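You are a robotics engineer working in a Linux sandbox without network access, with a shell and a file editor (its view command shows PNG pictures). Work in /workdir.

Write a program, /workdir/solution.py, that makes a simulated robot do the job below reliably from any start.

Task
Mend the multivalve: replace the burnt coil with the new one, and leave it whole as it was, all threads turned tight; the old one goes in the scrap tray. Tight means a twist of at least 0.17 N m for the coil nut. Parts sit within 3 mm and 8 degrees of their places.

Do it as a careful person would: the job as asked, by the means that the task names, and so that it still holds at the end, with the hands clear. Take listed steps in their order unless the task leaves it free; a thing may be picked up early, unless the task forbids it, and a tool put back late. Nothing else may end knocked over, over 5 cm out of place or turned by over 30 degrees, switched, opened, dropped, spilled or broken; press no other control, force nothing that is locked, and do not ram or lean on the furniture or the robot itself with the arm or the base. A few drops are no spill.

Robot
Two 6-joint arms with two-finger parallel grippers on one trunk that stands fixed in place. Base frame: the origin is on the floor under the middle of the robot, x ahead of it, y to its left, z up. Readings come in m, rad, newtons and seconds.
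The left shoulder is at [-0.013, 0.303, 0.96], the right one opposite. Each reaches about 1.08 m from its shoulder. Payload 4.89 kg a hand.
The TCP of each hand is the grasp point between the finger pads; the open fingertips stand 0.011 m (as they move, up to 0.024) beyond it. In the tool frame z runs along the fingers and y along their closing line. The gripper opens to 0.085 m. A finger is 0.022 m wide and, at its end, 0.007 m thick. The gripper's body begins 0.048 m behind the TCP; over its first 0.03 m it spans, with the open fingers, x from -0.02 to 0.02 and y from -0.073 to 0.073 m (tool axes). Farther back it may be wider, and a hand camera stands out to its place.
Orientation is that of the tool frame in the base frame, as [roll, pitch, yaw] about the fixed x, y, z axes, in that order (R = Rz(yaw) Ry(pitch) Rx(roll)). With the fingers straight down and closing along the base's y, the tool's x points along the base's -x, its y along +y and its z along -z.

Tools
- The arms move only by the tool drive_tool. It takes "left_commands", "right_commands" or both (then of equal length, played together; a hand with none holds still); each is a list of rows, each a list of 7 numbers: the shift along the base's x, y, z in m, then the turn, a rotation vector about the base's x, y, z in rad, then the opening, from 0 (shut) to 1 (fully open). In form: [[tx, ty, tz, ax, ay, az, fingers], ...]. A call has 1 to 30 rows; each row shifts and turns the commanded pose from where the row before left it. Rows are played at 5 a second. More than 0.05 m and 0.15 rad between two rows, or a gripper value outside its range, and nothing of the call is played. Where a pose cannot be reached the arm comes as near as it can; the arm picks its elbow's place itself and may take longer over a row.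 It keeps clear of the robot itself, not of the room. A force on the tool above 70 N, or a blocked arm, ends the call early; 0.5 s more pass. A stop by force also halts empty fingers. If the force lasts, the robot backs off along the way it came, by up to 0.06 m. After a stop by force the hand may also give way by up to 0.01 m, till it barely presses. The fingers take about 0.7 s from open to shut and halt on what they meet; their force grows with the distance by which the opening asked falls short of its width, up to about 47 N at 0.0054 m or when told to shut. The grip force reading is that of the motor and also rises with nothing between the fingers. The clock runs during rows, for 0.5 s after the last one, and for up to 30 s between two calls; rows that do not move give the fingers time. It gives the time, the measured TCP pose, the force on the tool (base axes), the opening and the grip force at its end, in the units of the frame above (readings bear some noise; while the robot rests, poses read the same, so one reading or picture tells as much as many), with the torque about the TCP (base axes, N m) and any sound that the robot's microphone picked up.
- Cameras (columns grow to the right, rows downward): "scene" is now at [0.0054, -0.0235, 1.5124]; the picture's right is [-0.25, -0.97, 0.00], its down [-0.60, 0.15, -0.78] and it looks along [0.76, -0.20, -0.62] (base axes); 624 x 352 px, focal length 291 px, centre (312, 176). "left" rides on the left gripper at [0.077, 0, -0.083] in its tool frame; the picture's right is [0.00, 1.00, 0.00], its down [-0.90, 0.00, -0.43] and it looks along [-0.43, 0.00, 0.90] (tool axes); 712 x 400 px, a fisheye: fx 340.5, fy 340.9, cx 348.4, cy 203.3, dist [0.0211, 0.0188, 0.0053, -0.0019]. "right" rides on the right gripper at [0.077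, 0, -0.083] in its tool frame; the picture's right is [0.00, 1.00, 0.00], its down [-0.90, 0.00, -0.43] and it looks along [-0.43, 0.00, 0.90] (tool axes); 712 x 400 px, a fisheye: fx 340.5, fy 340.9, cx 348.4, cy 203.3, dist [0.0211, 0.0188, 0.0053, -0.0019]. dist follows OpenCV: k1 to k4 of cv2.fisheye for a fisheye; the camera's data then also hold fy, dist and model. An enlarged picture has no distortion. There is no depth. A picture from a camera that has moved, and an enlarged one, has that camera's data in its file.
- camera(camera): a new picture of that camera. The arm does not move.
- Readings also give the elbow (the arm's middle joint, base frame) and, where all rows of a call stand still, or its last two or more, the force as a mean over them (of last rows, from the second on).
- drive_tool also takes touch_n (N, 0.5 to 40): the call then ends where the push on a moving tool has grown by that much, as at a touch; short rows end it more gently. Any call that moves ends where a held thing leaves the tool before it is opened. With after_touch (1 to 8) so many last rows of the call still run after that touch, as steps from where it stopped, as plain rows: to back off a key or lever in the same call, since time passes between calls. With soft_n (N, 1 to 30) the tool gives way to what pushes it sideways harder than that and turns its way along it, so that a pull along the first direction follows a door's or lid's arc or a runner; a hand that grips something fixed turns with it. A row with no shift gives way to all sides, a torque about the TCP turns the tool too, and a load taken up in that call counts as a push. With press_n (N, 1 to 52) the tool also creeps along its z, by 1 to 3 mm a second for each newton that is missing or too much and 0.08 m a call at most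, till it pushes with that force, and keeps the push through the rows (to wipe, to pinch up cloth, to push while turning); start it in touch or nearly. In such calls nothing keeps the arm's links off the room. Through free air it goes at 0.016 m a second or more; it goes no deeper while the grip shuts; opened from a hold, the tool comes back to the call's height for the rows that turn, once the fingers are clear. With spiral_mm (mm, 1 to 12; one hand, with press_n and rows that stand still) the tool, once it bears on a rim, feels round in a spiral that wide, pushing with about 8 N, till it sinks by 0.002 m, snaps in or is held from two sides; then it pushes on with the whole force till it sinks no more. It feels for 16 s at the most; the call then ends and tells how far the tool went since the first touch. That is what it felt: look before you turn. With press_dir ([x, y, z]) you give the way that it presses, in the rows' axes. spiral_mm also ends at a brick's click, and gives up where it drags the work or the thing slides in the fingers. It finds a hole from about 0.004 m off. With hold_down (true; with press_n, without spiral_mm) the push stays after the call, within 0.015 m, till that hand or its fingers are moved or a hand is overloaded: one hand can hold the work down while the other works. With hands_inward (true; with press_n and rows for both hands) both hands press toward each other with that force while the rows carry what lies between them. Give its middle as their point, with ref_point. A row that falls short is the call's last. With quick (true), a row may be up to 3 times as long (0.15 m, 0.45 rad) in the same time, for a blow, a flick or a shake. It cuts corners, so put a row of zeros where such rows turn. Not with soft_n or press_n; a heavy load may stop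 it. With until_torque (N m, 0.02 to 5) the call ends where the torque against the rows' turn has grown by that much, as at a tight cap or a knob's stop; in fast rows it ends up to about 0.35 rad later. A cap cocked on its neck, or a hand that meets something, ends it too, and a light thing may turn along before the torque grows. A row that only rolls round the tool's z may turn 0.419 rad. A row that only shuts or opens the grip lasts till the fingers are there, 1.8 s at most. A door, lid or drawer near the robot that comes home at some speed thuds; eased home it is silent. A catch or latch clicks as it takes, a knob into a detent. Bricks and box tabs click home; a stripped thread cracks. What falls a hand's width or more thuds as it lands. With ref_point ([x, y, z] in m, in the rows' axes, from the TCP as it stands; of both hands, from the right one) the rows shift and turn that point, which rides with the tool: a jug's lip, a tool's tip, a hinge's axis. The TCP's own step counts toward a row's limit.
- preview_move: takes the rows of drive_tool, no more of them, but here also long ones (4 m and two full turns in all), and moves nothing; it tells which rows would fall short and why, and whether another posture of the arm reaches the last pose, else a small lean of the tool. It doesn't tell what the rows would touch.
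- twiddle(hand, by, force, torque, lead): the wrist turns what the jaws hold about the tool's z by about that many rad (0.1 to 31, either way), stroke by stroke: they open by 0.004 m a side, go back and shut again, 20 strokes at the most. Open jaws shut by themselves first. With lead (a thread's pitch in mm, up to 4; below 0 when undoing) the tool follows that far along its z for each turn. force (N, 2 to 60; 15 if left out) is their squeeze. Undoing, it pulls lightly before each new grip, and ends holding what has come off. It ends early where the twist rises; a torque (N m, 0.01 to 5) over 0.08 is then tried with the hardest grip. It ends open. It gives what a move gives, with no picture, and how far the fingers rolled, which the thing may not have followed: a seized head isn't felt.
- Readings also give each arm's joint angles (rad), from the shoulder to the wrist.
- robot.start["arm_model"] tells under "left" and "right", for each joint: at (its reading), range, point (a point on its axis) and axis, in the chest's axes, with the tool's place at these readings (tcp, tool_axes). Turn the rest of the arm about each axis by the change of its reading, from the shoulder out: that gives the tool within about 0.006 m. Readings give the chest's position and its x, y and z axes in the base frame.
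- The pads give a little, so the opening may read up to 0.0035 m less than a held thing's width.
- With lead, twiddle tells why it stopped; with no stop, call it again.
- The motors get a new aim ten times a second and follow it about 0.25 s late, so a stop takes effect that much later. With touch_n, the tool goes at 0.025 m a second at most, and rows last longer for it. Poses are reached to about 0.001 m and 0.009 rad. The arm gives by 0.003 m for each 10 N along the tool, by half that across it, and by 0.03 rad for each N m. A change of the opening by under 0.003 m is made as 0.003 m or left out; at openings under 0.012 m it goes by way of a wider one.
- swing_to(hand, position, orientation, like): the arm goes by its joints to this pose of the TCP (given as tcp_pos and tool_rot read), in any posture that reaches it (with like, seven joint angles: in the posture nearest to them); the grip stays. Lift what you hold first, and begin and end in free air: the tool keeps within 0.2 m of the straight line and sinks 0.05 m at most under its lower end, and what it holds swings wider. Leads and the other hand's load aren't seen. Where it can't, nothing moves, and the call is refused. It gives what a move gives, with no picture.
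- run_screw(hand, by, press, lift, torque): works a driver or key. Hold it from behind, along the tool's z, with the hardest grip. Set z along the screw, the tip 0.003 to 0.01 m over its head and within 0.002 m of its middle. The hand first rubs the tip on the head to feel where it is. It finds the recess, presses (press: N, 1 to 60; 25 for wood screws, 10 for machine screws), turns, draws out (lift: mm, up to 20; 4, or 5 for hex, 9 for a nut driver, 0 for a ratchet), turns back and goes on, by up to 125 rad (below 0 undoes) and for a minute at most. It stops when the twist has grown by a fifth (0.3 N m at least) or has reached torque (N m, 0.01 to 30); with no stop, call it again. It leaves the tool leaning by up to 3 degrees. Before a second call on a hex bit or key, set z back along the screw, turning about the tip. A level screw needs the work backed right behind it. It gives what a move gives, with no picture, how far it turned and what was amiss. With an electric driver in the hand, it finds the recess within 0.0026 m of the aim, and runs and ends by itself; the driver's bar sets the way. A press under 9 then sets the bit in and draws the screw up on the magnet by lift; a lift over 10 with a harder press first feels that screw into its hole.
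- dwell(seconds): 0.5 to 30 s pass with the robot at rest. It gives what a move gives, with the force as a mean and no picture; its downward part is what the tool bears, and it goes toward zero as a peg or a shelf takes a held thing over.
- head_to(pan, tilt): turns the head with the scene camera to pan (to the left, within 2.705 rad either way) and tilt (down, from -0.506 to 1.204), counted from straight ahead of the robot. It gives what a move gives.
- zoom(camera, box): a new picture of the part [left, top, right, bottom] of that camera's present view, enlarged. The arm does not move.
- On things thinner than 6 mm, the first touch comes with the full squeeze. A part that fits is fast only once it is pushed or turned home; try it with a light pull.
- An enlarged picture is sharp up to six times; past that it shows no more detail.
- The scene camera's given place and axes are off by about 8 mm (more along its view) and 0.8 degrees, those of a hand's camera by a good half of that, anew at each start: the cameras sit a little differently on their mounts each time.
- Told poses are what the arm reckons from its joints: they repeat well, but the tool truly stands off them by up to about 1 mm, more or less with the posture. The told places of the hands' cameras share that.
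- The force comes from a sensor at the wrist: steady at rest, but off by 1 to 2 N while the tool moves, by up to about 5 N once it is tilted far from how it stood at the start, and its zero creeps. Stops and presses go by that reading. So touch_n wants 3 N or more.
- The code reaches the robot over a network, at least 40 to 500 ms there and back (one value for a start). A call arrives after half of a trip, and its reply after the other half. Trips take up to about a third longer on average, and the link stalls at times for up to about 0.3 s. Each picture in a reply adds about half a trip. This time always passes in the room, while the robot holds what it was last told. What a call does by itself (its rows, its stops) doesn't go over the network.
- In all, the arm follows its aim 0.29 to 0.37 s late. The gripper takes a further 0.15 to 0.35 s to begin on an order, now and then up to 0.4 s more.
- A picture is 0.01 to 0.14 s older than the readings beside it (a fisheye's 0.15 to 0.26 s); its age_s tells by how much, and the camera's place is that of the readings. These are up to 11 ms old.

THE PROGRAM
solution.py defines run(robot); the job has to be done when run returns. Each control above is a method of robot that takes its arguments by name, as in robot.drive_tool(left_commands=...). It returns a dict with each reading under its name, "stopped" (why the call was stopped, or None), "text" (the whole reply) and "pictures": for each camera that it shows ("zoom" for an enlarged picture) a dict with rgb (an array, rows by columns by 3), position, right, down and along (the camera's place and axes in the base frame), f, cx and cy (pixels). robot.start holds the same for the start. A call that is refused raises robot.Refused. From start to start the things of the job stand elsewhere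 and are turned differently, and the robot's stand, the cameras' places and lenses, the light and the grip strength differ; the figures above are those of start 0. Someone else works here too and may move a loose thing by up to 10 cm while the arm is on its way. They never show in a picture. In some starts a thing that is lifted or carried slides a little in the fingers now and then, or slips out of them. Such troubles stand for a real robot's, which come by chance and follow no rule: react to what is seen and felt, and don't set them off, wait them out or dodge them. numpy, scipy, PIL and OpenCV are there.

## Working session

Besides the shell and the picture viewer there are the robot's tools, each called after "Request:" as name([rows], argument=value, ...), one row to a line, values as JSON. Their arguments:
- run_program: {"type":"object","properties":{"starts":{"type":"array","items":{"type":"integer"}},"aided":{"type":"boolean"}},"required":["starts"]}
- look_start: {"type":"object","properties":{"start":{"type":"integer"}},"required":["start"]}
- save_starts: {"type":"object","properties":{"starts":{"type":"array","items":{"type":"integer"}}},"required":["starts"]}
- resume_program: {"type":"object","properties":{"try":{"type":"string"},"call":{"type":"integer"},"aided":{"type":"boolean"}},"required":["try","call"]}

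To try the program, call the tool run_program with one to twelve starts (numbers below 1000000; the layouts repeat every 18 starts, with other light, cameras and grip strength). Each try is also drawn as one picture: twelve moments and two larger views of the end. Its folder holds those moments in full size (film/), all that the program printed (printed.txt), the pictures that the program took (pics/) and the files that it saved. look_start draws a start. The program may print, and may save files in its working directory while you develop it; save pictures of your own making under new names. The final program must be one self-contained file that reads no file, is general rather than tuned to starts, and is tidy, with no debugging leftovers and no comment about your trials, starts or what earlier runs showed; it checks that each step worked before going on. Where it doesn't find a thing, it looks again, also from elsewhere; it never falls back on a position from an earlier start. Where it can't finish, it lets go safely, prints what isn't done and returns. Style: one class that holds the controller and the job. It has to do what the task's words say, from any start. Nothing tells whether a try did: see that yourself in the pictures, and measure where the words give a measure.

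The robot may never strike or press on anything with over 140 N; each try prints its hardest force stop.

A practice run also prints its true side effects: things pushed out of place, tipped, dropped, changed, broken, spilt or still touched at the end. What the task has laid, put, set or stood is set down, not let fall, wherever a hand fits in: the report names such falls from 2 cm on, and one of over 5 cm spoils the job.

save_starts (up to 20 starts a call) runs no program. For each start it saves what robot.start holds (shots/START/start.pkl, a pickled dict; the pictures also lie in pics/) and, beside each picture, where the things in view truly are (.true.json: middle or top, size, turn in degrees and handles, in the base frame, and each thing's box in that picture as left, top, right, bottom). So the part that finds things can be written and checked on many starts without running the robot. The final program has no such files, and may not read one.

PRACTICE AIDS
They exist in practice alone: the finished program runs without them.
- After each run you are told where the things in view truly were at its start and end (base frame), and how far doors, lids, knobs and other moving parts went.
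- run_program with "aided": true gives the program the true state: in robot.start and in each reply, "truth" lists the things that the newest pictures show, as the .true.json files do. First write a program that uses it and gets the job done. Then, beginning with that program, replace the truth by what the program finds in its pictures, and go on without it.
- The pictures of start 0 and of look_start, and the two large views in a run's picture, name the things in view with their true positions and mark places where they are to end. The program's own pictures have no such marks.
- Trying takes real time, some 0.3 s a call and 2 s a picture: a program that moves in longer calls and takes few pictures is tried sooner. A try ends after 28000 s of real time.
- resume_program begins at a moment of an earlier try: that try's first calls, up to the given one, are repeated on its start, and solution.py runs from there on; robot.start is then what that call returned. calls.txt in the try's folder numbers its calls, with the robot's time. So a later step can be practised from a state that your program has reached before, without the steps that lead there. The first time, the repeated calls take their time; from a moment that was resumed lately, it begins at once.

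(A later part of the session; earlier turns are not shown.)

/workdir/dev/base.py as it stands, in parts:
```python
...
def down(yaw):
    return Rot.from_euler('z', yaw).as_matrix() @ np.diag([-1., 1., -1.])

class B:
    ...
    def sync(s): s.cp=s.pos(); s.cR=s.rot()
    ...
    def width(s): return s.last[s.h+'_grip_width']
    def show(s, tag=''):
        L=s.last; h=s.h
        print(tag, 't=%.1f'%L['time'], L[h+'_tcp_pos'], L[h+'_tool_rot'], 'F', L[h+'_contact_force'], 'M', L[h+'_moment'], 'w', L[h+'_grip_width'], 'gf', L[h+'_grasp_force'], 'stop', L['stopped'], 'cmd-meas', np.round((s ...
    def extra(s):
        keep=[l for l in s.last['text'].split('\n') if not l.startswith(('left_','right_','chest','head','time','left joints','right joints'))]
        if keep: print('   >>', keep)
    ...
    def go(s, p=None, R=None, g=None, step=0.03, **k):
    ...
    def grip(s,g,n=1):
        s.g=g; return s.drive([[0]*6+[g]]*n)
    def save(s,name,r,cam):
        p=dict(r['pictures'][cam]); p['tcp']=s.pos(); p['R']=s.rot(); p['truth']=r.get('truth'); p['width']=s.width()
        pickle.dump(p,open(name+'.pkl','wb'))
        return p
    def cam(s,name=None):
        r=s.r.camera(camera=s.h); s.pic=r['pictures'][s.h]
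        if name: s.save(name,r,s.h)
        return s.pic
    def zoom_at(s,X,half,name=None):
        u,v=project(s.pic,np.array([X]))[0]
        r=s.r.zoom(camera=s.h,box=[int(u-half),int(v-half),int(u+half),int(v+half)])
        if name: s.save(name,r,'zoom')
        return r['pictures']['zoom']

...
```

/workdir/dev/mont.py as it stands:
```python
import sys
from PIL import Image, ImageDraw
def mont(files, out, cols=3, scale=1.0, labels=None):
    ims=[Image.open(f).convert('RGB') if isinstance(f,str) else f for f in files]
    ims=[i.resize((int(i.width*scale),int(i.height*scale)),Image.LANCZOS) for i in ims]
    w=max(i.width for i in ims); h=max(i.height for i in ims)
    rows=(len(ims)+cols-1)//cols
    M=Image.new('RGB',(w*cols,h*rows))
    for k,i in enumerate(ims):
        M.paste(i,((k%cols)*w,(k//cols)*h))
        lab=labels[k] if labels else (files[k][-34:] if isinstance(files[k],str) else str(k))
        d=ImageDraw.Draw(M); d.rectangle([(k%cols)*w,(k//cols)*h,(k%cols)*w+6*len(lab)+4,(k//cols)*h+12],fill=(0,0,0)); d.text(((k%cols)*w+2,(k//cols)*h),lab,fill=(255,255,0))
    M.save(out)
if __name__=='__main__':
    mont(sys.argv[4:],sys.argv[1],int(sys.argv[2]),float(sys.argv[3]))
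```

```bash
cd /workdir; cat runs/004_start1/printed.txt | head -30; cd runs/004_start1/pics; ls; python3 /workdir/dev/mont.py /workdir/dev/a.png 2 1 $(ls *_zoom.png | tail -4)  $(ls *_left.png | tail -4)
```

```text
above t=3.5 [0.7906, 0.352, 0.9541] [-3.142, 0.002, 3.14] F [-0.5, -0.5, -0.2] M [0.07, -0.07, 0.0] w 0.0424 gf 0.2 stop None cmd-meas [-0.6  1.   0.9]
 t=5.0 [0.7903, 0.3523, 0.9146] [-3.142, 0.004, 3.14] F [0.0, -0.8, 0.6] M [0.11, -0.01, 0.0] w 0.0424 gf 0.1 stop None cmd-meas [-0.3  0.7  0.4]
 t=6.5 [0.7903, 0.3526, 0.9147] [-3.142, 0.004, 3.14] F [0.0, 0.9, 1.4] M [0.09, -0.02, 0.0] w 0.0299 gf 39.4 stop None cmd-meas [-0.3  0.4  0.3]
lift t=8.0 [0.7903, 0.3526, 0.9147] [-3.142, 0.004, 3.14] F [0.0, -0.7, -7.3] M [0.13, -0.04, 0.0] w 0.0299 gf 39.5 stop None cmd-meas [-0.3  0.4  3.3]
lift t=9.5 [0.7903, 0.3526, 0.9147] [-3.142, 0.002, 3.14] F [-0.7, -1.1, -16.3] M [0.12, -0.03, -0.02] w 0.0299 gf 39.6 stop None cmd-meas [-0.3  0.4  6.3]
lift t=11.0 [0.7904, 0.3521, 0.9235] [-3.142, 0.004, 3.14] F [-0.1, 0.5, -1.3] M [-0.08, -0.02, -0.02] w 0.0299 gf 40.1 stop None cmd-meas [-0.4  0.9  0.5]
   >> ['heard: pop']
lift t=12.5 [0.7906, 0.352, 0.9271] [-3.142, 0.002, 3.14] F [0.2, -0.1, -1.4] M [0.01, 0.01, -0.02] w 0.0299 gf 39.9 stop None cmd-meas [-0.6  1.  -0.1]
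lift t=14.0 [0.7904, 0.3523, 0.9303] [-3.142, 0.004, 3.14] F [0.5, 0.3, -1.3] M [-0.03, 0.04, -0.03] w 0.0299 gf 39.6 stop None cmd-meas [-0.4  0.7 -0.3]
up t=16.3 [0.7905, 0.3522, 1.0061] [-3.142, 0.004, 3.14] F [0.3, 0.0, -1.6] M [0.01, 0.05, -0.03] w 0.0299 gf 39.8 stop None cmd-meas [-0.5  0.8 -1.1]
 t=18.5 [0.9292, 0.3099, 1.0051] [-3.14, 0.004, 3.14] F [-0.4, -0.5, -0.5] M [0.05, -0.07, -0.02] w 0.0299 gf 40.1 stop None cmd-meas [ 40.7 -11.2  -0.1]
 t=20.2 [0.9294, 0.3097, 0.8691] [-3.142, 0.004, 3.14] F [0.9, -0.6, -1.2] M [0.08, 0.11, 0.02] w 0.0299 gf 39.8 stop None cmd-meas [ 40.5 -11.   -1.1]
touch t=22.0 [0.929, 0.3095, 0.862] [3.14, 0.002, 3.14] F [0.2, -0.6, 0.7] M [0.2, 0.0, -0.02] w 0.0299 gf 40.1 stop stopped in row 6 (left hand): the force on the tool changed by as much as was asked; the commanded pose now lies on the row's line, as far along as the tool got cmd-meas [0. 0. 0.]
   >> ["stopped in row 6 (left hand): the force on the tool changed by as much as was asked; the commanded pose now lies on the row's line, as far along as the tool got"]
still t=23.5 [0.9291, 0.3095, 0.862] [3.14, 0.002, 3.14] F [-0.1, -0.5, 0.6] M [0.19, -0.04, -0.04] w 0.0299 gf 39.8 stop None cmd-meas [-0.1  0.   0. ]
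 t=25.0 [0.9291, 0.3095, 0.862] [3.14, 0.002, 3.14] F [-0.2, -0.7, 0.4] M [0.09, -0.05, -0.01] w 0.0468 gf 0.2 stop None cmd-meas [-0.1  0.   0. ]
 t=26.1 [0.929, 0.3098, 0.9109] [3.14, 0.002, 3.14] F [-0.9, 0.2, -0.6] M [-0.03, -0.14, -0.01] w 0.0468 gf 0.1 stop None cmd-meas [ 0.  -0.3  1.1]
 t=28.2 [0.7779, 0.3649, 1.0033] [3.14, 0.004, 3.14] F [-0.6, 0.3, -0.7] M [-0.03, -0.11, -0.03] w 0.0848 gf 0.0 stop None cmd-meas [-0.2 -0.9 -0.3]
 t=29.8 [0.7783, 0.3648, 0.9332] [3.14, 0.002, 3.14] F [0.1, -1.0, 0.0] M [0.14, -0.01, 0.01] w 0.0848 gf 0.0 stop None cmd-meas [-0.6 -0.8 -0.2]
[[-0.76484219  0.         -0.64421769]
 [ 0.          1.          0.        ]
 [ 0.64421769  0.         -0.76484219]]
 t=33.0 [0.6984, 0.3646, 0.9538] [3.141, -0.691, -3.138] F [0.5, -1.6, -0.2] M [0.2, 0.18, -0.16] w 0.0848 gf 0.1 stop None cmd-meas [-0.7 -0.6 -0.8]
Traceback (most recent call last):
  File "solution.py", line 91, in run
    b.cam('a5'); b.zoom_at(post-[0,0,0.04],100,'a6')
000_left.json
000_left.png
000_right.json
000_right.png
000_scene.json
000_scene.png
012_left.json
012_left.png
022_left.json
022_left.png
023_zoom.json
023_zoom.png
026_left.json
026_left.png
027_zoom.json
027_zoom.png
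030_left.json
030_left.png
```

View /workdir/dev/a.png

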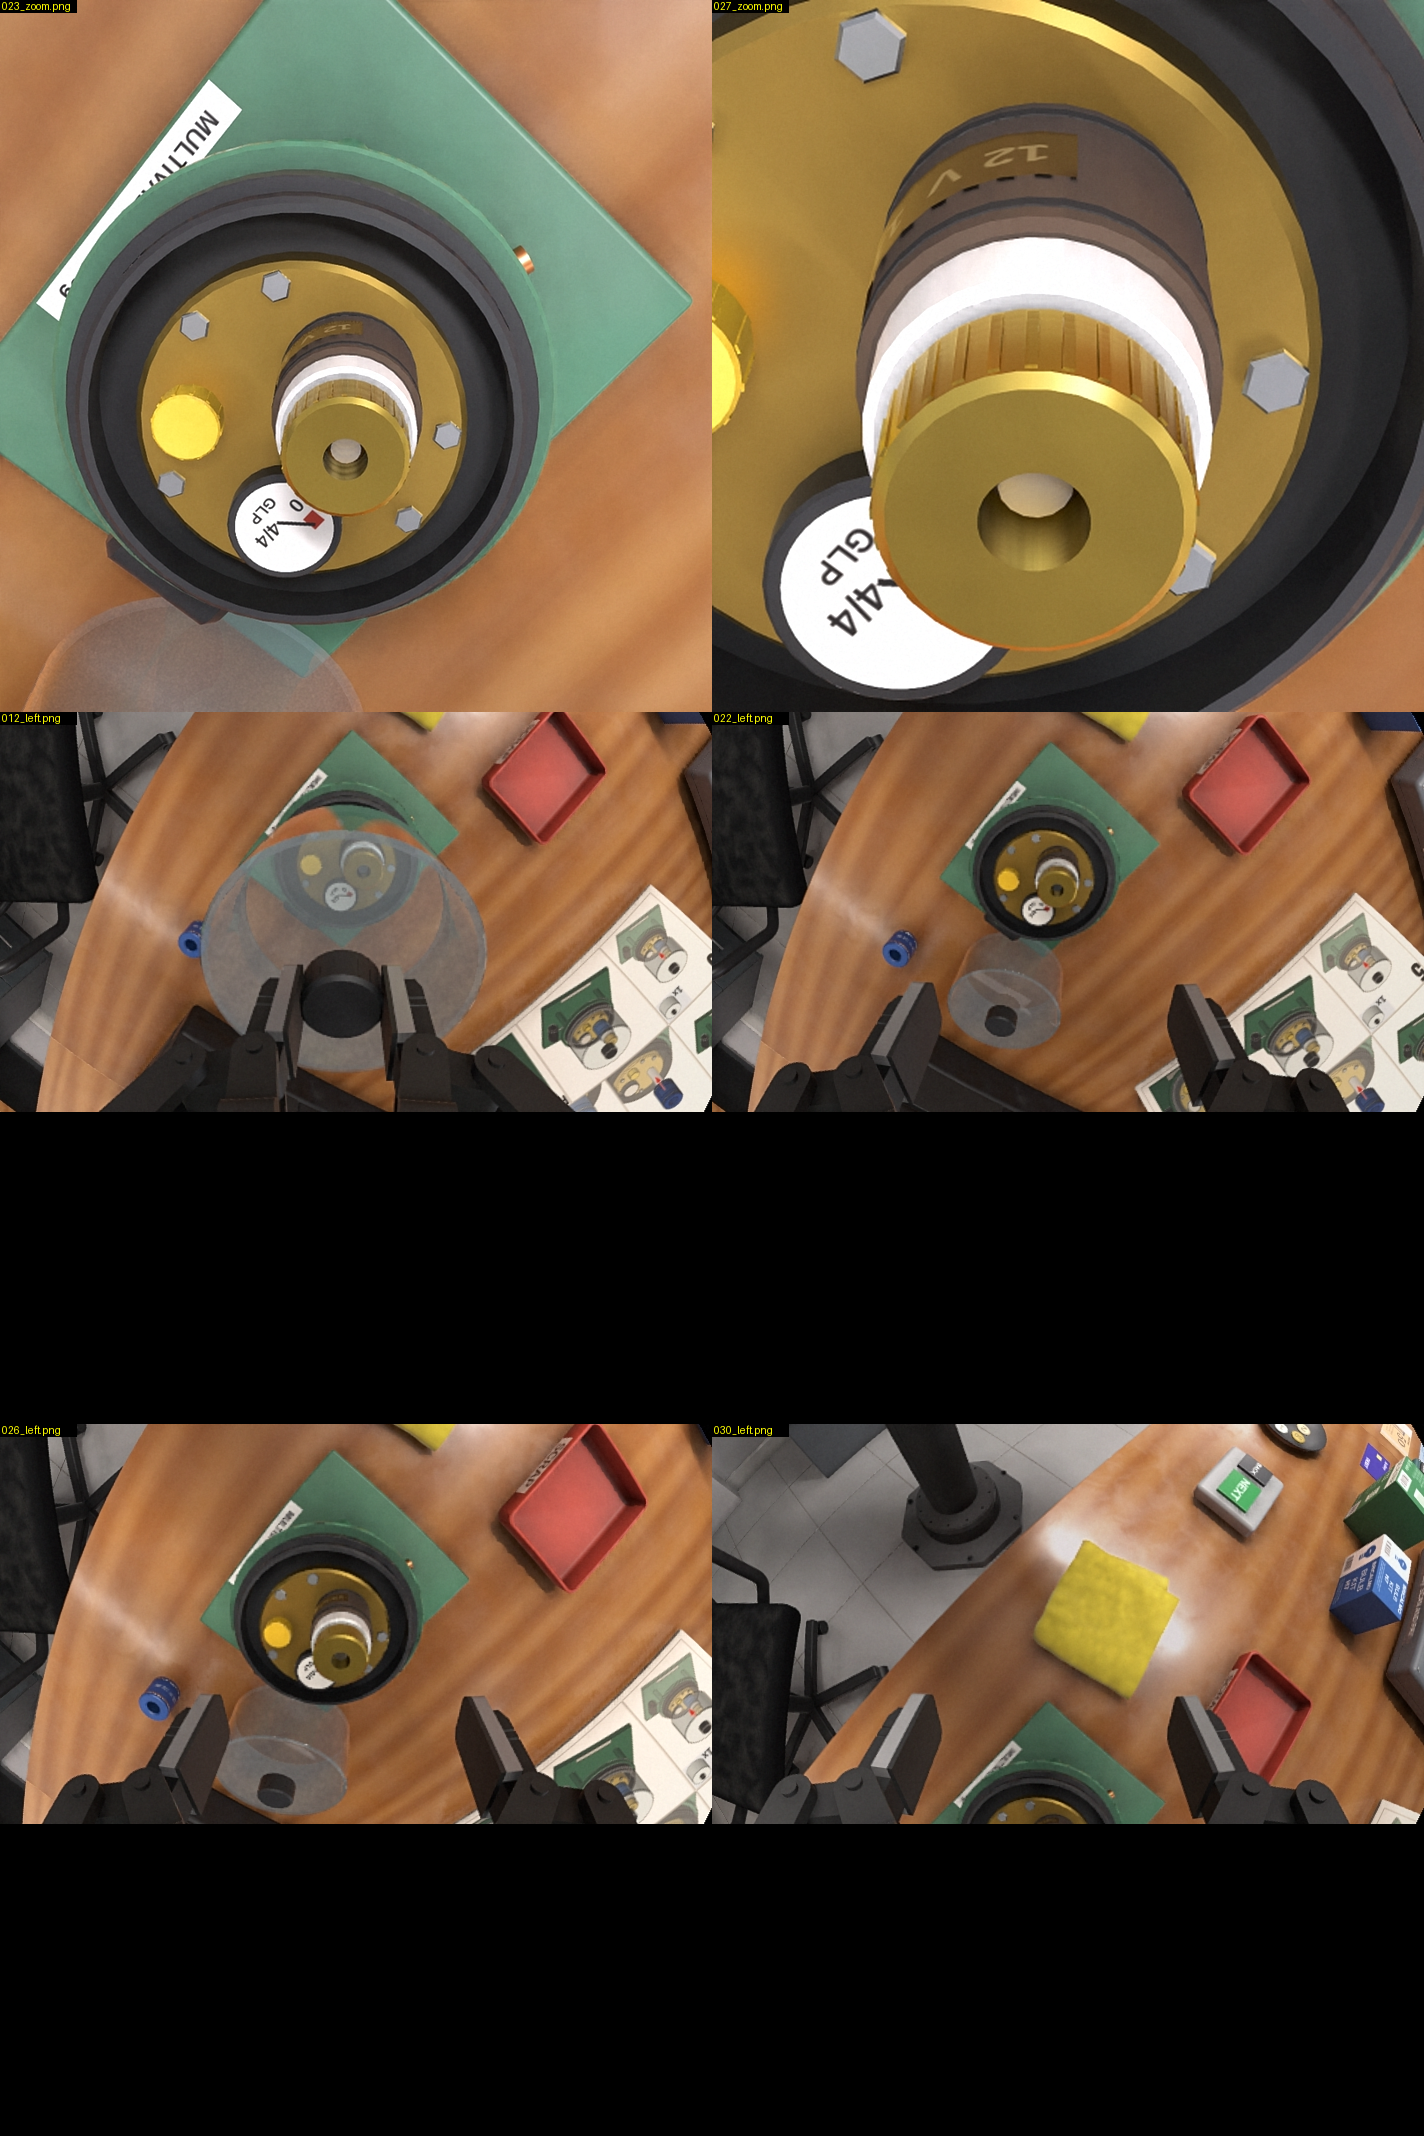

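```bash
cd /workdir; python3 - <<'EOF'
s=open('dev/base.py').read()
s=s.replace("""        r=s.r.zoom(camera=s.h,box=""","""        u=np.clip(u,half,712-half); v=np.clip(v,half,400-half)
        r=s.r.zoom(camera=s.h,box=""")
s=s.replace("    def save(s","""    def tw(s,**k):
        s.last=s.r.twiddle(hand=s.h,**k); s.sync(); s.g=s.width()/0.085; s.show('twiddle'); s.extra(); print({k:v for k,v in s.last.items() if not k.startswith(('left','right','chest','head','text','truth'))})
    def truth(s,*names):
        r=s.r.camera(camera=s.h); s.pic=r['pictures'][s.h]
        for t in r.get('truth',[]):
            if t['name'] in names: print('     T',t['name'],t['centre'],t['yaw'],t['tilt'],t['size'],t['foot_top_z'])
    def save(s""")
open('dev/base.py','w').write(s)
EOF
cat > dev/e3.py <<'EOF'
def run(robot):
    b=B(robot,'left'); b.g=1
    post=np.array([0.7778,0.3642,0.883])
    R=down(0)@Rot.from_euler('y',-0.7).as_matrix()
    b.go(post+[-0.06,0,0.05],R); b.show()
    b.cam('a7'); b.zoom_at(post-[0,0,0.04],100,'a8')
    b.go(post+[0,0,0.05],down(0),g=0.42); b.show()
    b.go(post+[0,0,0.0145],step=0.01); b.show()
    b.cam(); b.zoom_at(post,60,'a9')
    b.tw(by=-6.28,force=30,lead=-1.25)
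    b.truth('coil nut'); b.zoom_at(post,60,'a10')
    b.tw(by=-6.28,force=30,lead=-1.25)
    b.truth('coil nut'); b.zoom_at(post,60,'a11')
    b.tw(by=-6.28,force=30,lead=-1.25)
    b.truth('coil nut'); b.zoom_at(post,60,'a12')
EOF
cat dev/base.py dev/e3.py > solution.py; cat runs/004_start1/calls.txt | tail -8
```

```text
18 28.3 s camera
19 28.4 s zoom
20 29.8 s drive_tool
21 29.8 s camera
22 29.9 s zoom
23 31.1 s drive_tool
24 33.0 s drive_tool
25 33.0 s camera
```

Request:
resume_program(try="004_start1", call=21, aided=true)

```text
start 1: the program ran to its end; ended at 153 s after 16 calls; force stops 0; side effects: none; picture: runs/005_start1/film.png
truly, at the start (base frame, m): coil middle [0.888, 0.186, 0.778], turned -142.0 degrees; sealing collar middle [0.778, 0.364, 0.866], turned -42.0 degrees; coil nut middle [0.778, 0.364, 0.877], turned -141.0 degrees; housing lid middle [0.79, 0.353, 0.865], turned -42.0 degrees; burnt coil middle [0.778, 0.364, 0.846], turned -42.0 degrees; scrap top [0.708, 0.546, 0.767], turned -39.0 degrees; next turn key middle [0.464, 0.561, 0.79], slid to -0.0 (shut 0.0, open 0.003); back turn key middle [0.43, 0.592, 0.79], slid to -0.0 (shut 0.0, open 0.003); turn call box middle [0.451, 0.573, 0.775], turned -42.0 degrees; duster middle [0.607, 0.41, 0.775], its own corners [[0.596, 0.475, 0.766], [0.587, 0.469, 0.772], [0.568, 0.47, 0.773], [0.593, 0.475, 0.784]], 29% lying open
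truly, at the end (base frame, m): coil middle [0.888, 0.186, 0.778], turned -142.0 degrees; sealing collar middle [0.778, 0.364, 0.866], turned -42.0 degrees; coil nut middle [0.778, 0.364, 0.881], turned -143.0 degrees; housing lid middle [0.929, 0.311, 0.809], turned -42.0 degrees; burnt coil middle [0.778, 0.364, 0.846], turned -42.0 degrees; scrap top [0.708, 0.546, 0.767], turned -39.0 degrees; multivalve middle [0.79, 0.353, 0.82], turned -42.0 degrees; duster middle [0.607, 0.41, 0.775], its own corners [[0.596, 0.475, 0.766], [0.587, 0.469, 0.772], [0.568, 0.47, 0.773], [0.593, 0.475, 0.784]], 29% lying open; scrap tray middle [0.708, 0.546, 0.776], turned -39.0 degrees; next turn key middle [0.464, 0.561, 0.79], slid to -0.0 (shut 0.0, open 0.003); turn call box middle [0.451, 0.573, 0.775], turned -42.0 degrees; leaflet middle [1.041, 0.689, 0.896], turned -38.0 degrees; bulb kit box middle [0.569, 0.722, 0.798], turned -37.0 degrees; back turn key middle [0.43, 0.592, 0.79], slid to -0.0 (shut 0.0, open 0.003)
truly, parts that move: next turn key slides from 0 (shut) to 3 (open) mm: -0 at the start, -0 to -0 on the way, -0 at the end; back turn key slides from 0 (shut) to 3 (open) mm: -0 at the start, -0 to -0 on the way, -0 at the end
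 t=31.6 [0.7171, 0.3643, 0.9328] [-3.137, 0.702, -3.133] F [-0.8, 1.2, 1.3] M [-0.09, -0.04, -0.16] w 0.0848 gf 0.0 stop None cmd-meas [ 0.7 -0.1  0.2]
 t=33.5 [0.7775, 0.3637, 0.9327] [-3.141, 0.002, -3.14] F [-0.5, 0.1, 0.6] M [-0.02, -0.07, -0.02] w 0.0359 gf 0.1 stop None cmd-meas [0.3 0.5 0.3]
 t=35.0 [0.7773, 0.3637, 0.8973] [-3.141, 0.002, -3.138] F [-0.3, -0.5, 0.5] M [0.06, -0.05, 0.01] w 0.0359 gf 0.1 stop None cmd-meas [0.5 0.5 0.2]
twiddle t=74.5 [0.7784, 0.3637, 0.8987] [-3.139, 0.003, -3.138] F [0.4, 0.4, -0.2] M [-0.06, 0.04, -0.01] w 0.0377 gf 0.1 stop None cmd-meas [0. 0. 0.]
   >> ['fingers rolled: -6.283', 'strokes: 4']
{'stopped': None, 'time': 74.5, 'fingers rolled': -6.283, 'strokes': 4, 'pictures': {}}
     T coil nut [0.778, 0.364, 0.878] -141.0 0 [0.025, 0.025, 0.012] [0.872, 0.884]
twiddle t=113.6 [0.7782, 0.3638, 0.9007] [-3.136, 0.004, -3.14] F [-0.4, -0.4, -0.5] M [0.05, -0.07, -0.02] w 0.0377 gf 0.1 stop None cmd-meas [0. 0. 0.]
   >> ['fingers rolled: -6.283', 'strokes: 4']
{'stopped': None, 'time': 113.6, 'fingers rolled': -6.283, 'strokes': 4, 'pictures': {}}
     T coil nut [0.778, 0.364, 0.88] -141.0 0 [0.025, 0.025, 0.012] [0.874, 0.886]
twiddle t=152.9 [0.7783, 0.3641, 0.902] [-3.133, 0.003, 3.136] F [0.2, -0.3, 0.0] M [0.03, 0.03, -0.01] w 0.0377 gf 0.2 stop None cmd-meas [0. 0. 0.]
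   >> ['fingers rolled: -6.283', 'strokes: 4']
{'stopped': None, 'time': 152.9, 'fingers rolled': -6.283, 'strokes': 4, 'pictures': {}}
     T coil nut [0.778, 0.364, 0.881] -143.0 0 [0.025, 0.025, 0.012] [0.875, 0.887]
```

```bash
cd /workdir; cd runs/005_start1/pics; ls; cat ../calls.txt | tail; python3 /workdir/dev/mont.py /workdir/dev/a.png 3 0.9 $(ls *_zoom.png | tail -5)
```

```text
027_left.json
027_left.png
029_left.json
029_left.png
030_zoom.json
030_zoom.png
034_left.json
034_left.png
035_zoom.json
035_zoom.png
038_left.json
038_left.png
039_zoom.json
039_zoom.png
042_left.json
042_left.png
043_zoom.json
043_zoom.png
046_left.json
046_left.png
047_zoom.json
047_zoom.png
28 35.1 s zoom
29 74.5 s twiddle
30 74.6 s camera
31 74.8 s zoom
32 113.6 s twiddle
33 113.7 s camera
34 113.8 s zoom
35 152.9 s twiddle
36 152.9 s camera
37 153.0 s zoom
```

View /workdir/dev/a.png

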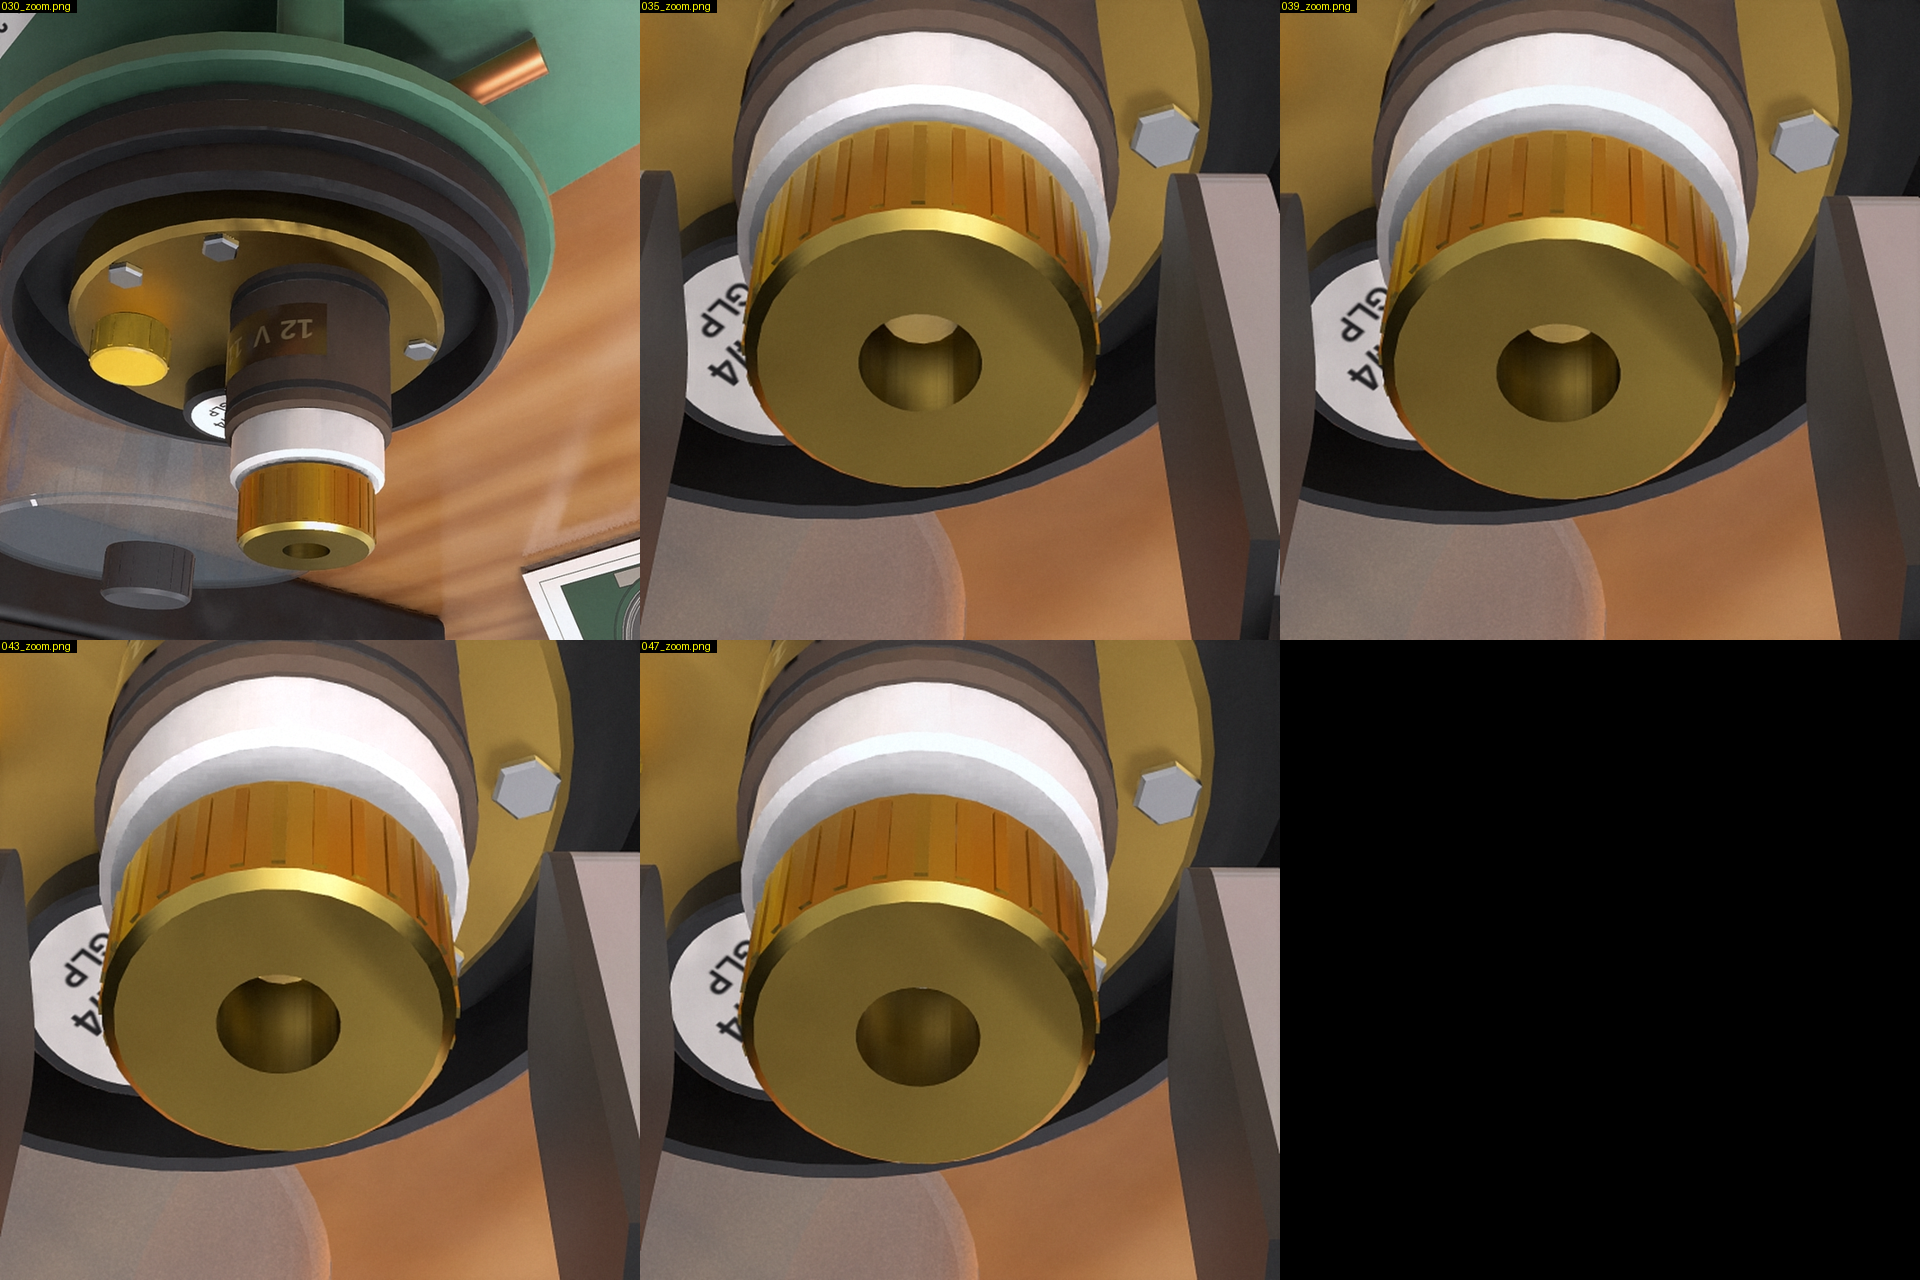

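```bash
cd /workdir; cat > dev/e4.py <<'EOF'
def run(robot):
    b=B(robot,'left'); b.g=0.44
    post=np.array([0.7778,0.3642,0.883]); table=0.763
    a=np.radians(-42); ex=np.array([np.cos(a),np.sin(a),0]); ey=np.array([-np.sin(a),np.cos(a),0])
    lid=np.array([0.79,0.353,0])
    b.tw(by=-20,force=30,lead=-1.5)
    b.truth('coil nut'); b.zoom_at(post,60,'a10')
    b.g=0
    b.go(b.cp+[0,0,0.03],step=0.005); b.show()
    b.truth('coil nut'); b.zoom_at(post,80,'a11')
    b.go(R=down(0)); b.show()
    def park(p,z,name):
        b.go([p[0],p[1],0.95]); b.go([p[0],p[1],z+0.015]); b.show()
        b.go([p[0],p[1],z-0.01],step=0.002,touch_n=3); b.show('touch')
        b.grip(b.width()/0.085+0.15); b.go([p[0],p[1],z+0.05]); b.truth(name); b.zoom_at([p[0],p[1],table+0.005],60,name.replace(' ','_'))
        b.go([p[0],p[1],0.95])
    park(lid-0.125*ey-0.04*ex,table+0.025,'coil nut')
    b.go([post[0],post[1],0.93],g=0.47); b.truth('sealing collar'); b.zoom_at(post-[0,0,0.015],60,'a12')
    b.go([post[0],post[1],0.861+0.0245],step=0.01); b.show()
    b.grip(0); b.show()
    for i in range(3):
        b.go(b.cp+[0,0,0.003],step=0.001); b.show('lift'); b.extra()
    b.go(b.cp+[0,0,0.03],step=0.005); b.show()
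    b.truth('sealing collar'); b.zoom_at(post,80,'a13')
    park(lid-0.125*ey+0.04*ex,table+0.025,'sealing collar')
    b.go([post[0],post[1],0.93],g=0.5); b.truth('burnt coil'); b.zoom_at(post-[0,0,0.025],60,'a14')
    b.go([post[0],post[1],0.861+0.005],step=0.01); b.show()
    b.grip(0); b.show()
    for i in range(3):
        b.go(b.cp+[0,0,0.003],step=0.001); b.show('lift'); b.extra()
    b.go(b.cp+[0,0,0.05],step=0.005); b.show()
    b.truth('burnt coil'); b.zoom_at(post,100,'a15')
    park([0.708,0.546],table+0.003+0.035,'burnt coil')
    b.go([post[0],post[1],0.95],g=1)
    b.go([post[0],post[1],0.91]); b.cam(); b.zoom_at(post-[0,0,0.03],60,'a16')
    R=down(0)@Rot.from_euler('y',-0.7).as_matrix()
    b.go(post+[-0.06,0,0.04],R); b.show()
    b.cam('a17'); b.zoom_at(post-[0,0,0.04],70,'a18')
    b.go(post+[0,0,0.08],down(0))
EOF
cat dev/base.py dev/e4.py > solution.py
```

```text
(no output)
```

Request:
resume_program(try="005_start1", call=35, aided=true)

```text
start 1: the program ran to its end; ended at 261 s after 61 calls; force stops 0; side effects: none; picture: runs/006_start1/film.png
truly, at the start (base frame, m): coil middle [0.888, 0.186, 0.778], turned -142.0 degrees; sealing collar middle [0.778, 0.364, 0.866], turned -42.0 degrees; coil nut middle [0.778, 0.364, 0.877], turned -141.0 degrees; housing lid middle [0.79, 0.353, 0.865], turned -42.0 degrees; burnt coil middle [0.778, 0.364, 0.846], turned -42.0 degrees; scrap top [0.708, 0.546, 0.767], turned -39.0 degrees; next turn key middle [0.464, 0.561, 0.79], slid to -0.0 (shut 0.0, open 0.003); back turn key middle [0.43, 0.592, 0.79], slid to -0.0 (shut 0.0, open 0.003); turn call box middle [0.451, 0.573, 0.775], turned -42.0 degrees; duster middle [0.607, 0.41, 0.775], its own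 corners [[0.596, 0.475, 0.766], [0.587, 0.469, 0.772], [0.568, 0.47, 0.773], [0.593, 0.475, 0.784]], 29% lying open
truly, at the end (base frame, m): coil middle [0.888, 0.186, 0.778], turned -142.0 degrees; sealing collar middle [0.736, 0.233, 0.768], turned -41.0 degrees; coil nut middle [0.676, 0.288, 0.769], turned -144.0 degrees; housing lid middle [0.929, 0.311, 0.809], turned -42.0 degrees; burnt coil middle [0.708, 0.547, 0.782], turned -41.0 degrees; scrap top [0.708, 0.546, 0.767], turned -39.0 degrees; multivalve middle [0.79, 0.353, 0.82], turned -42.0 degrees; duster middle [0.607, 0.41, 0.775], its own corners [[0.596, 0.475, 0.766], [0.587, 0.469, 0.772], [0.568, 0.47, 0.773], [0.593, 0.475, 0.784]], 29% lying open; scrap tray middle [0.708, 0.546, 0.776], turned -39.0 degrees; next turn key middle [0.464, 0.561, 0.79], slid to -0.0 (shut 0.0, open 0.003); leaflet middle [1.041, 0.689, 0.896], turned -38.0 degrees; turn call box middle [0.451, 0.573, 0.775], turned -42.0 degrees; bulb kit box middle [0.569, 0.722, 0.798], turned -37.0 degrees; quotation sheet middle [1.158, 0.135, 0.996], its own corners [[1.098, 0.306, 0.995], [0.976, 0.135, 0.996], [1.218, -0.037, 0.996], [1.34, 0.134, 0.996]], 100% lying open; back turn key middle [0.43, 0.592, 0.79], slid to -0.0 (shut 0.0, open 0.003)
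truly, parts that move: next turn key slides from 0 (shut) to 3 (open) mm: -0 at the start, -0 to -0 on the way, -0 at the end; back turn key slides from 0 (shut) to 3 (open) mm: -0 at the start, -0 to -0 on the way, -0 at the end; till cash key slides from 0 (shut) to 3 (open) mm: -0 at the start, -0 to -0 on the way, -0 at the end; till total key slides from 0 (shut) to 3 (open) mm: -0 at the start, -0 to -0 on the way, -0 at the end; till void key slides from 0 (shut) to 3 (open) mm: -0 at the start, -0 to -0 on the way, -0 at the end
8, -0.5] M [0.11, 0.0, -0.01] w 0.0283 gf 39.7 stop None cmd-meas [ 0.9  0.1 -0.2]
     T sealing collar [0.777, 0.365, 0.905] -41.0 0 [0.029, 0.028, 0.009] [0.9, 0.909]
 t=223.7 [0.7357, 0.2325, 0.8039] [-3.138, 0.005, -3.138] F [-0.6, -0.6, 0.1] M [0.08, -0.1, 0.0] w 0.0283 gf 39.9 stop None cmd-meas [ 0.4  0.8 -0.9]
touch t=226.4 [0.7354, 0.2326, 0.788] [-3.138, 0.005, -3.138] F [0.2, -0.3, 1.2] M [0.06, 0.0, 0.01] w 0.0283 gf 39.8 stop stopped in row 11 (left hand): the force on the tool changed by as much as was asked; the commanded pose now lies on the row's line, as far along as the tool got cmd-meas [0. 0. 0.]
     T sealing collar [0.736, 0.233, 0.768] -41.0 0 [0.029, 0.028, 0.009] [0.763, 0.772]
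     T burnt coil [0.778, 0.365, 0.846] -41.0 0 [0.032, 0.03, 0.03] [0.831, 0.861]
 t=234.5 [0.7778, 0.3648, 0.8661] [-3.138, 0.004, -3.138] F [-0.5, 0.0, 0.0] M [0.0, -0.08, 0.0] w 0.0411 gf 0.2 stop None cmd-meas [-0.  -0.6 -0.1]
 t=236.0 [0.7778, 0.3646, 0.8662] [-3.138, 0.004, -3.138] F [0.0, -1.5, 0.2] M [0.05, -0.06, 0.0] w 0.0312 gf 39.7 stop None cmd-meas [-0.  -0.4 -0.2]
lift t=237.5 [0.778, 0.3646, 0.8692] [-3.138, 0.004, -3.138] F [-0.3, -0.1, -1.2] M [0.01, -0.04, -0.01] w 0.0312 gf 39.5 stop None cmd-meas [-0.2 -0.4 -0.2]
lift t=239.0 [0.778, 0.3644, 0.8719] [-3.138, 0.004, -3.138] F [0.2, -0.1, -0.8] M [0.03, 0.02, -0.03] w 0.0312 gf 39.7 stop None cmd-meas [-0.2 -0.2  0.1]
lift t=240.5 [0.7782, 0.3644, 0.8759] [-3.138, 0.004, -3.138] F [-0.3, 0.2, -1.4] M [-0.01, -0.06, -0.03] w 0.0312 gf 39.4 stop None cmd-meas [-0.4 -0.2 -0.9]
 t=243.4 [0.7779, 0.3643, 0.9246] [-3.138, 0.004, -3.138] F [-0.2, -0.1, -1.6] M [0.01, -0.04, -0.04] w 0.0312 gf 40.3 stop None cmd-meas [-0.1 -0.1  0.4]
     T burnt coil [0.777, 0.365, 0.905] -41.0 0 [0.032, 0.03, 0.03] [0.89, 0.92]
 t=247.4 [0.7082, 0.5463, 0.8168] [-3.14, 0.004, -3.138] F [0.1, -0.6, -0.7] M [0.1, 0.01, -0.02] w 0.0312 gf 39.8 stop None cmd-meas [-0.2 -0.3 -0.8]
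touch t=250.0 [0.7081, 0.5463, 0.8021] [-3.14, 0.004, -3.138] F [-0.3, -0.5, 0.2] M [0.08, -0.07, 0.01] w 0.0312 gf 39.9 stop stopped in row 10 (left hand): the force on the tool changed by as much as was asked; the commanded pose now lies on the row's line, as far along as the tool got cmd-meas [0. 0. 0.]
     T burnt coil [0.708, 0.547, 0.782] -41.0 0 [0.032, 0.03, 0.03] [0.767, 0.797]
 t=259.2 [0.718, 0.3648, 0.9232] [-3.14, 0.698, -3.141] F [-1.3, 1.3, 1.2] M [-0.13, -0.11, -0.15] w 0.0848 gf 0.0 stop None cmd-meas [-0.2 -0.6 -0.2]
```

```bash
cd /workdir; cd runs/006_start1/; cat printed.txt; cd pics;  python3 /workdir/dev/mont.py /workdir/dev/a.png 4 0.7 $(ls *_zoom.png )
```

```text
twiddle t=191.6 [0.778, 0.364, 0.9086] [-3.138, -0.014, -0.358] F [0.2, -0.8, -0.7] M [0.11, 0.0, 0.0] w 0.0244 gf 40.1 stop it has come off its thread and is still held cmd-meas [0. 0. 0.]
   >> ['fingers rolled: -9.076', 'strokes: 4', 'stopped: it has come off its thread and is still held']
{'stopped': 'it has come off its thread and is still held', 'time': 191.6, 'fingers rolled': -9.076, 'strokes': 4, 'pictures': {}}
     T coil nut [0.778, 0.365, 0.887] 15.0 1 [0.025, 0.025, 0.012] [0.881, 0.894]
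 t=193.8 [0.7776, 0.3641, 0.939] [-3.138, -0.014, -0.358] F [-0.1, -0.4, -0.5] M [0.04, -0.03, -0.02] w 0.0244 gf 39.3 stop None cmd-meas [ 0.4 -0.1 -0.4]
     T coil nut [0.778, 0.365, 0.918] 15.0 1 [0.025, 0.025, 0.012] [0.912, 0.924]
 t=198.7 [0.7777, 0.364, 0.9386] [3.14, -0.003, -3.14] F [0.0, -0.5, 0.1] M [0.07, -0.02, -0.02] w 0.0244 gf 40.2 stop None cmd-meas [0.3 0.  0. ]
 t=202.1 [0.6767, 0.2871, 0.8036] [-3.138, 0.005, -3.138] F [0.0, -0.6, -0.2] M [0.09, -0.02, -0.01] w 0.0244 gf 39.9 stop None cmd-meas [-0.1 -0.2 -0.6]
touch t=204.5 [0.6767, 0.2874, 0.7906] [-3.138, 0.004, -3.138] F [0.6, -0.3, 0.6] M [0.04, 0.01, -0.01] w 0.0244 gf 40.0 stop stopped in row 9 (left hand): the force on the tool changed by as much as was asked; the commanded pose now lies on the row's line, as far along as the tool got cmd-meas [0. 0. 0.]
     T coil nut [0.676, 0.288, 0.769] -144.0 0 [0.025, 0.025, 0.012] [0.763, 0.775]
     T sealing collar [0.778, 0.364, 0.866] -42.0 0 [0.029, 0.028, 0.009] [0.861, 0.87]
 t=212.2 [0.7769, 0.3642, 0.886] [-3.138, 0.005, -3.138] F [0.2, -0.2, -0.4] M [0.0, 0.02, -0.01] w 0.0403 gf 0.1 stop None cmd-meas [ 0.9  0.  -0.5]
 t=213.5 [0.7769, 0.3643, 0.886] [-3.14, 0.005, -3.138] F [0.1, 0.2, 0.2] M [-0.03, -0.01, -0.02] w 0.0283 gf 39.5 stop None cmd-meas [ 0.9 -0.1 -0.5]
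lift t=215.0 [0.7769, 0.364, 0.8889] [-3.138, 0.004, -3.138] F [-0.2, 0.0, -0.6] M [0.0, -0.05, -0.02] w 0.0283 gf 39.5 stop None cmd-meas [ 0.9  0.2 -0.4]
lift t=216.5 [0.7769, 0.364, 0.8918] [-3.138, 0.004, -3.138] F [-0.3, 0.3, -0.3] M [-0.05, -0.05, -0.02] w 0.0283 gf 39.9 stop None cmd-meas [ 0.9  0.2 -0.3]
lift t=218.0 [0.7766, 0.3639, 0.8947] [-3.138, 0.004, -3.138] F [-0.1, 0.4, -0.2] M [-0.07, -0.03, -0.04] w 0.0283 gf 40.2 stop None cmd-meas [ 1.2  0.3 -0.2]
 t=220.1 [0.7769, 0.3641, 0.9247] [-3.138, 0.004, -3.138] F [0.2, -0.8, -0.5] M [0.11, 0.0, -0.01] w 0.0283 gf 39.7 stop None cmd-meas [ 0.9  0.1 -0.2]
     T sealing collar [0.777, 0.365, 0.905] -41.0 0 [0.029, 0.028, 0.009] [0.9, 0.909]
 t=223.7 [0.7357, 0.2325, 0.8039] [-3.138, 0.005, -3.138] F [-0.6, -0.6, 0.1] M [0.08, -0.1, 0.0] w 0.0283 gf 39.9 stop None cmd-meas [ 0.4  0.8 -0.9]
touch t=226.4 [0.7354, 0.2326, 0.788] [-3.138, 0.005, -3.138] F [0.2, -0.3, 1.2] M [0.06, 0.0, 0.01] w 0.0283 gf 39.8 stop stopped in row 11 (left hand): the force on the tool changed by as much as was asked; the commanded pose now lies on the row's line, as far along as the tool got cmd-meas [0. 0. 0.]
     T sealing collar [0.736, 0.233, 0.768] -41.0 0 [0.029, 0.028, 0.009] [0.763, 0.772]
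     T burnt coil [0.778, 0.365, 0.846] -41.0 0 [0.032, 0.03, 0.03] [0.831, 0.861]
 t=234.5 [0.7778, 0.3648, 0.8661] [-3.138, 0.004, -3.138] F [-0.5, 0.0, 0.0] M [0.0, -0.08, 0.0] w 0.0411 gf 0.2 stop None cmd-meas [-0.  -0.6 -0.1]
 t=236.0 [0.7778, 0.3646, 0.8662] [-3.138, 0.004, -3.138] F [0.0, -1.5, 0.2] M [0.05, -0.06, 0.0] w 0.0312 gf 39.7 stop None cmd-meas [-0.  -0.4 -0.2]
lift t=237.5 [0.778, 0.3646, 0.8692] [-3.138, 0.004, -3.138] F [-0.3, -0.1, -1.2] M [0.01, -0.04, -0.01] w 0.0312 gf 39.5 stop None cmd-meas [-0.2 -0.4 -0.2]
lift t=239.0 [0.778, 0.3644, 0.8719] [-3.138, 0.004, -3.138] F [0.2, -0.1, -0.8] M [0.03, 0.02, -0.03] w 0.0312 gf 39.7 stop None cmd-meas [-0.2 -0.2  0.1]
lift t=240.5 [0.7782, 0.3644, 0.8759] [-3.138, 0.004, -3.138] F [-0.3, 0.2, -1.4] M [-0.01, -0.06, -0.03] w 0.0312 gf 39.4 stop None cmd-meas [-0.4 -0.2 -0.9]
 t=243.4 [0.7779, 0.3643, 0.9246] [-3.138, 0.004, -3.138] F [-0.2, -0.1, -1.6] M [0.01, -0.04, -0.04] w 0.0312 gf 40.3 stop None cmd-meas [-0.1 -0.1  0.4]
     T burnt coil [0.777, 0.365, 0.905] -41.0 0 [0.032, 0.03, 0.03] [0.89, 0.92]
 t=247.4 [0.7082, 0.5463, 0.8168] [-3.14, 0.004, -3.138] F [0.1, -0.6, -0.7] M [0.1, 0.01, -0.02] w 0.0312 gf 39.8 stop None cmd-meas [-0.2 -0.3 -0.8]
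touch t=250.0 [0.7081, 0.5463, 0.8021] [-3.14, 0.004, -3.138] F [-0.3, -0.5, 0.2] M [0.08, -0.07, 0.01] w 0.0312 gf 39.9 stop stopped in row 10 (left hand): the force on the tool changed by as much as was asked; the commanded pose now lies on the row's line, as far along as the tool got cmd-meas [0. 0. 0.]
     T burnt coil [0.708, 0.547, 0.782] -41.0 0 [0.032, 0.03, 0.03] [0.767, 0.797]
 t=259.2 [0.718, 0.3648, 0.9232] [-3.14, 0.698, -3.141] F [-1.3, 1.3, 1.2] M [-0.13, -0.11, -0.15] w 0.0848 gf 0.0 stop None cmd-meas [-0.2 -0.6 -0.2]
```

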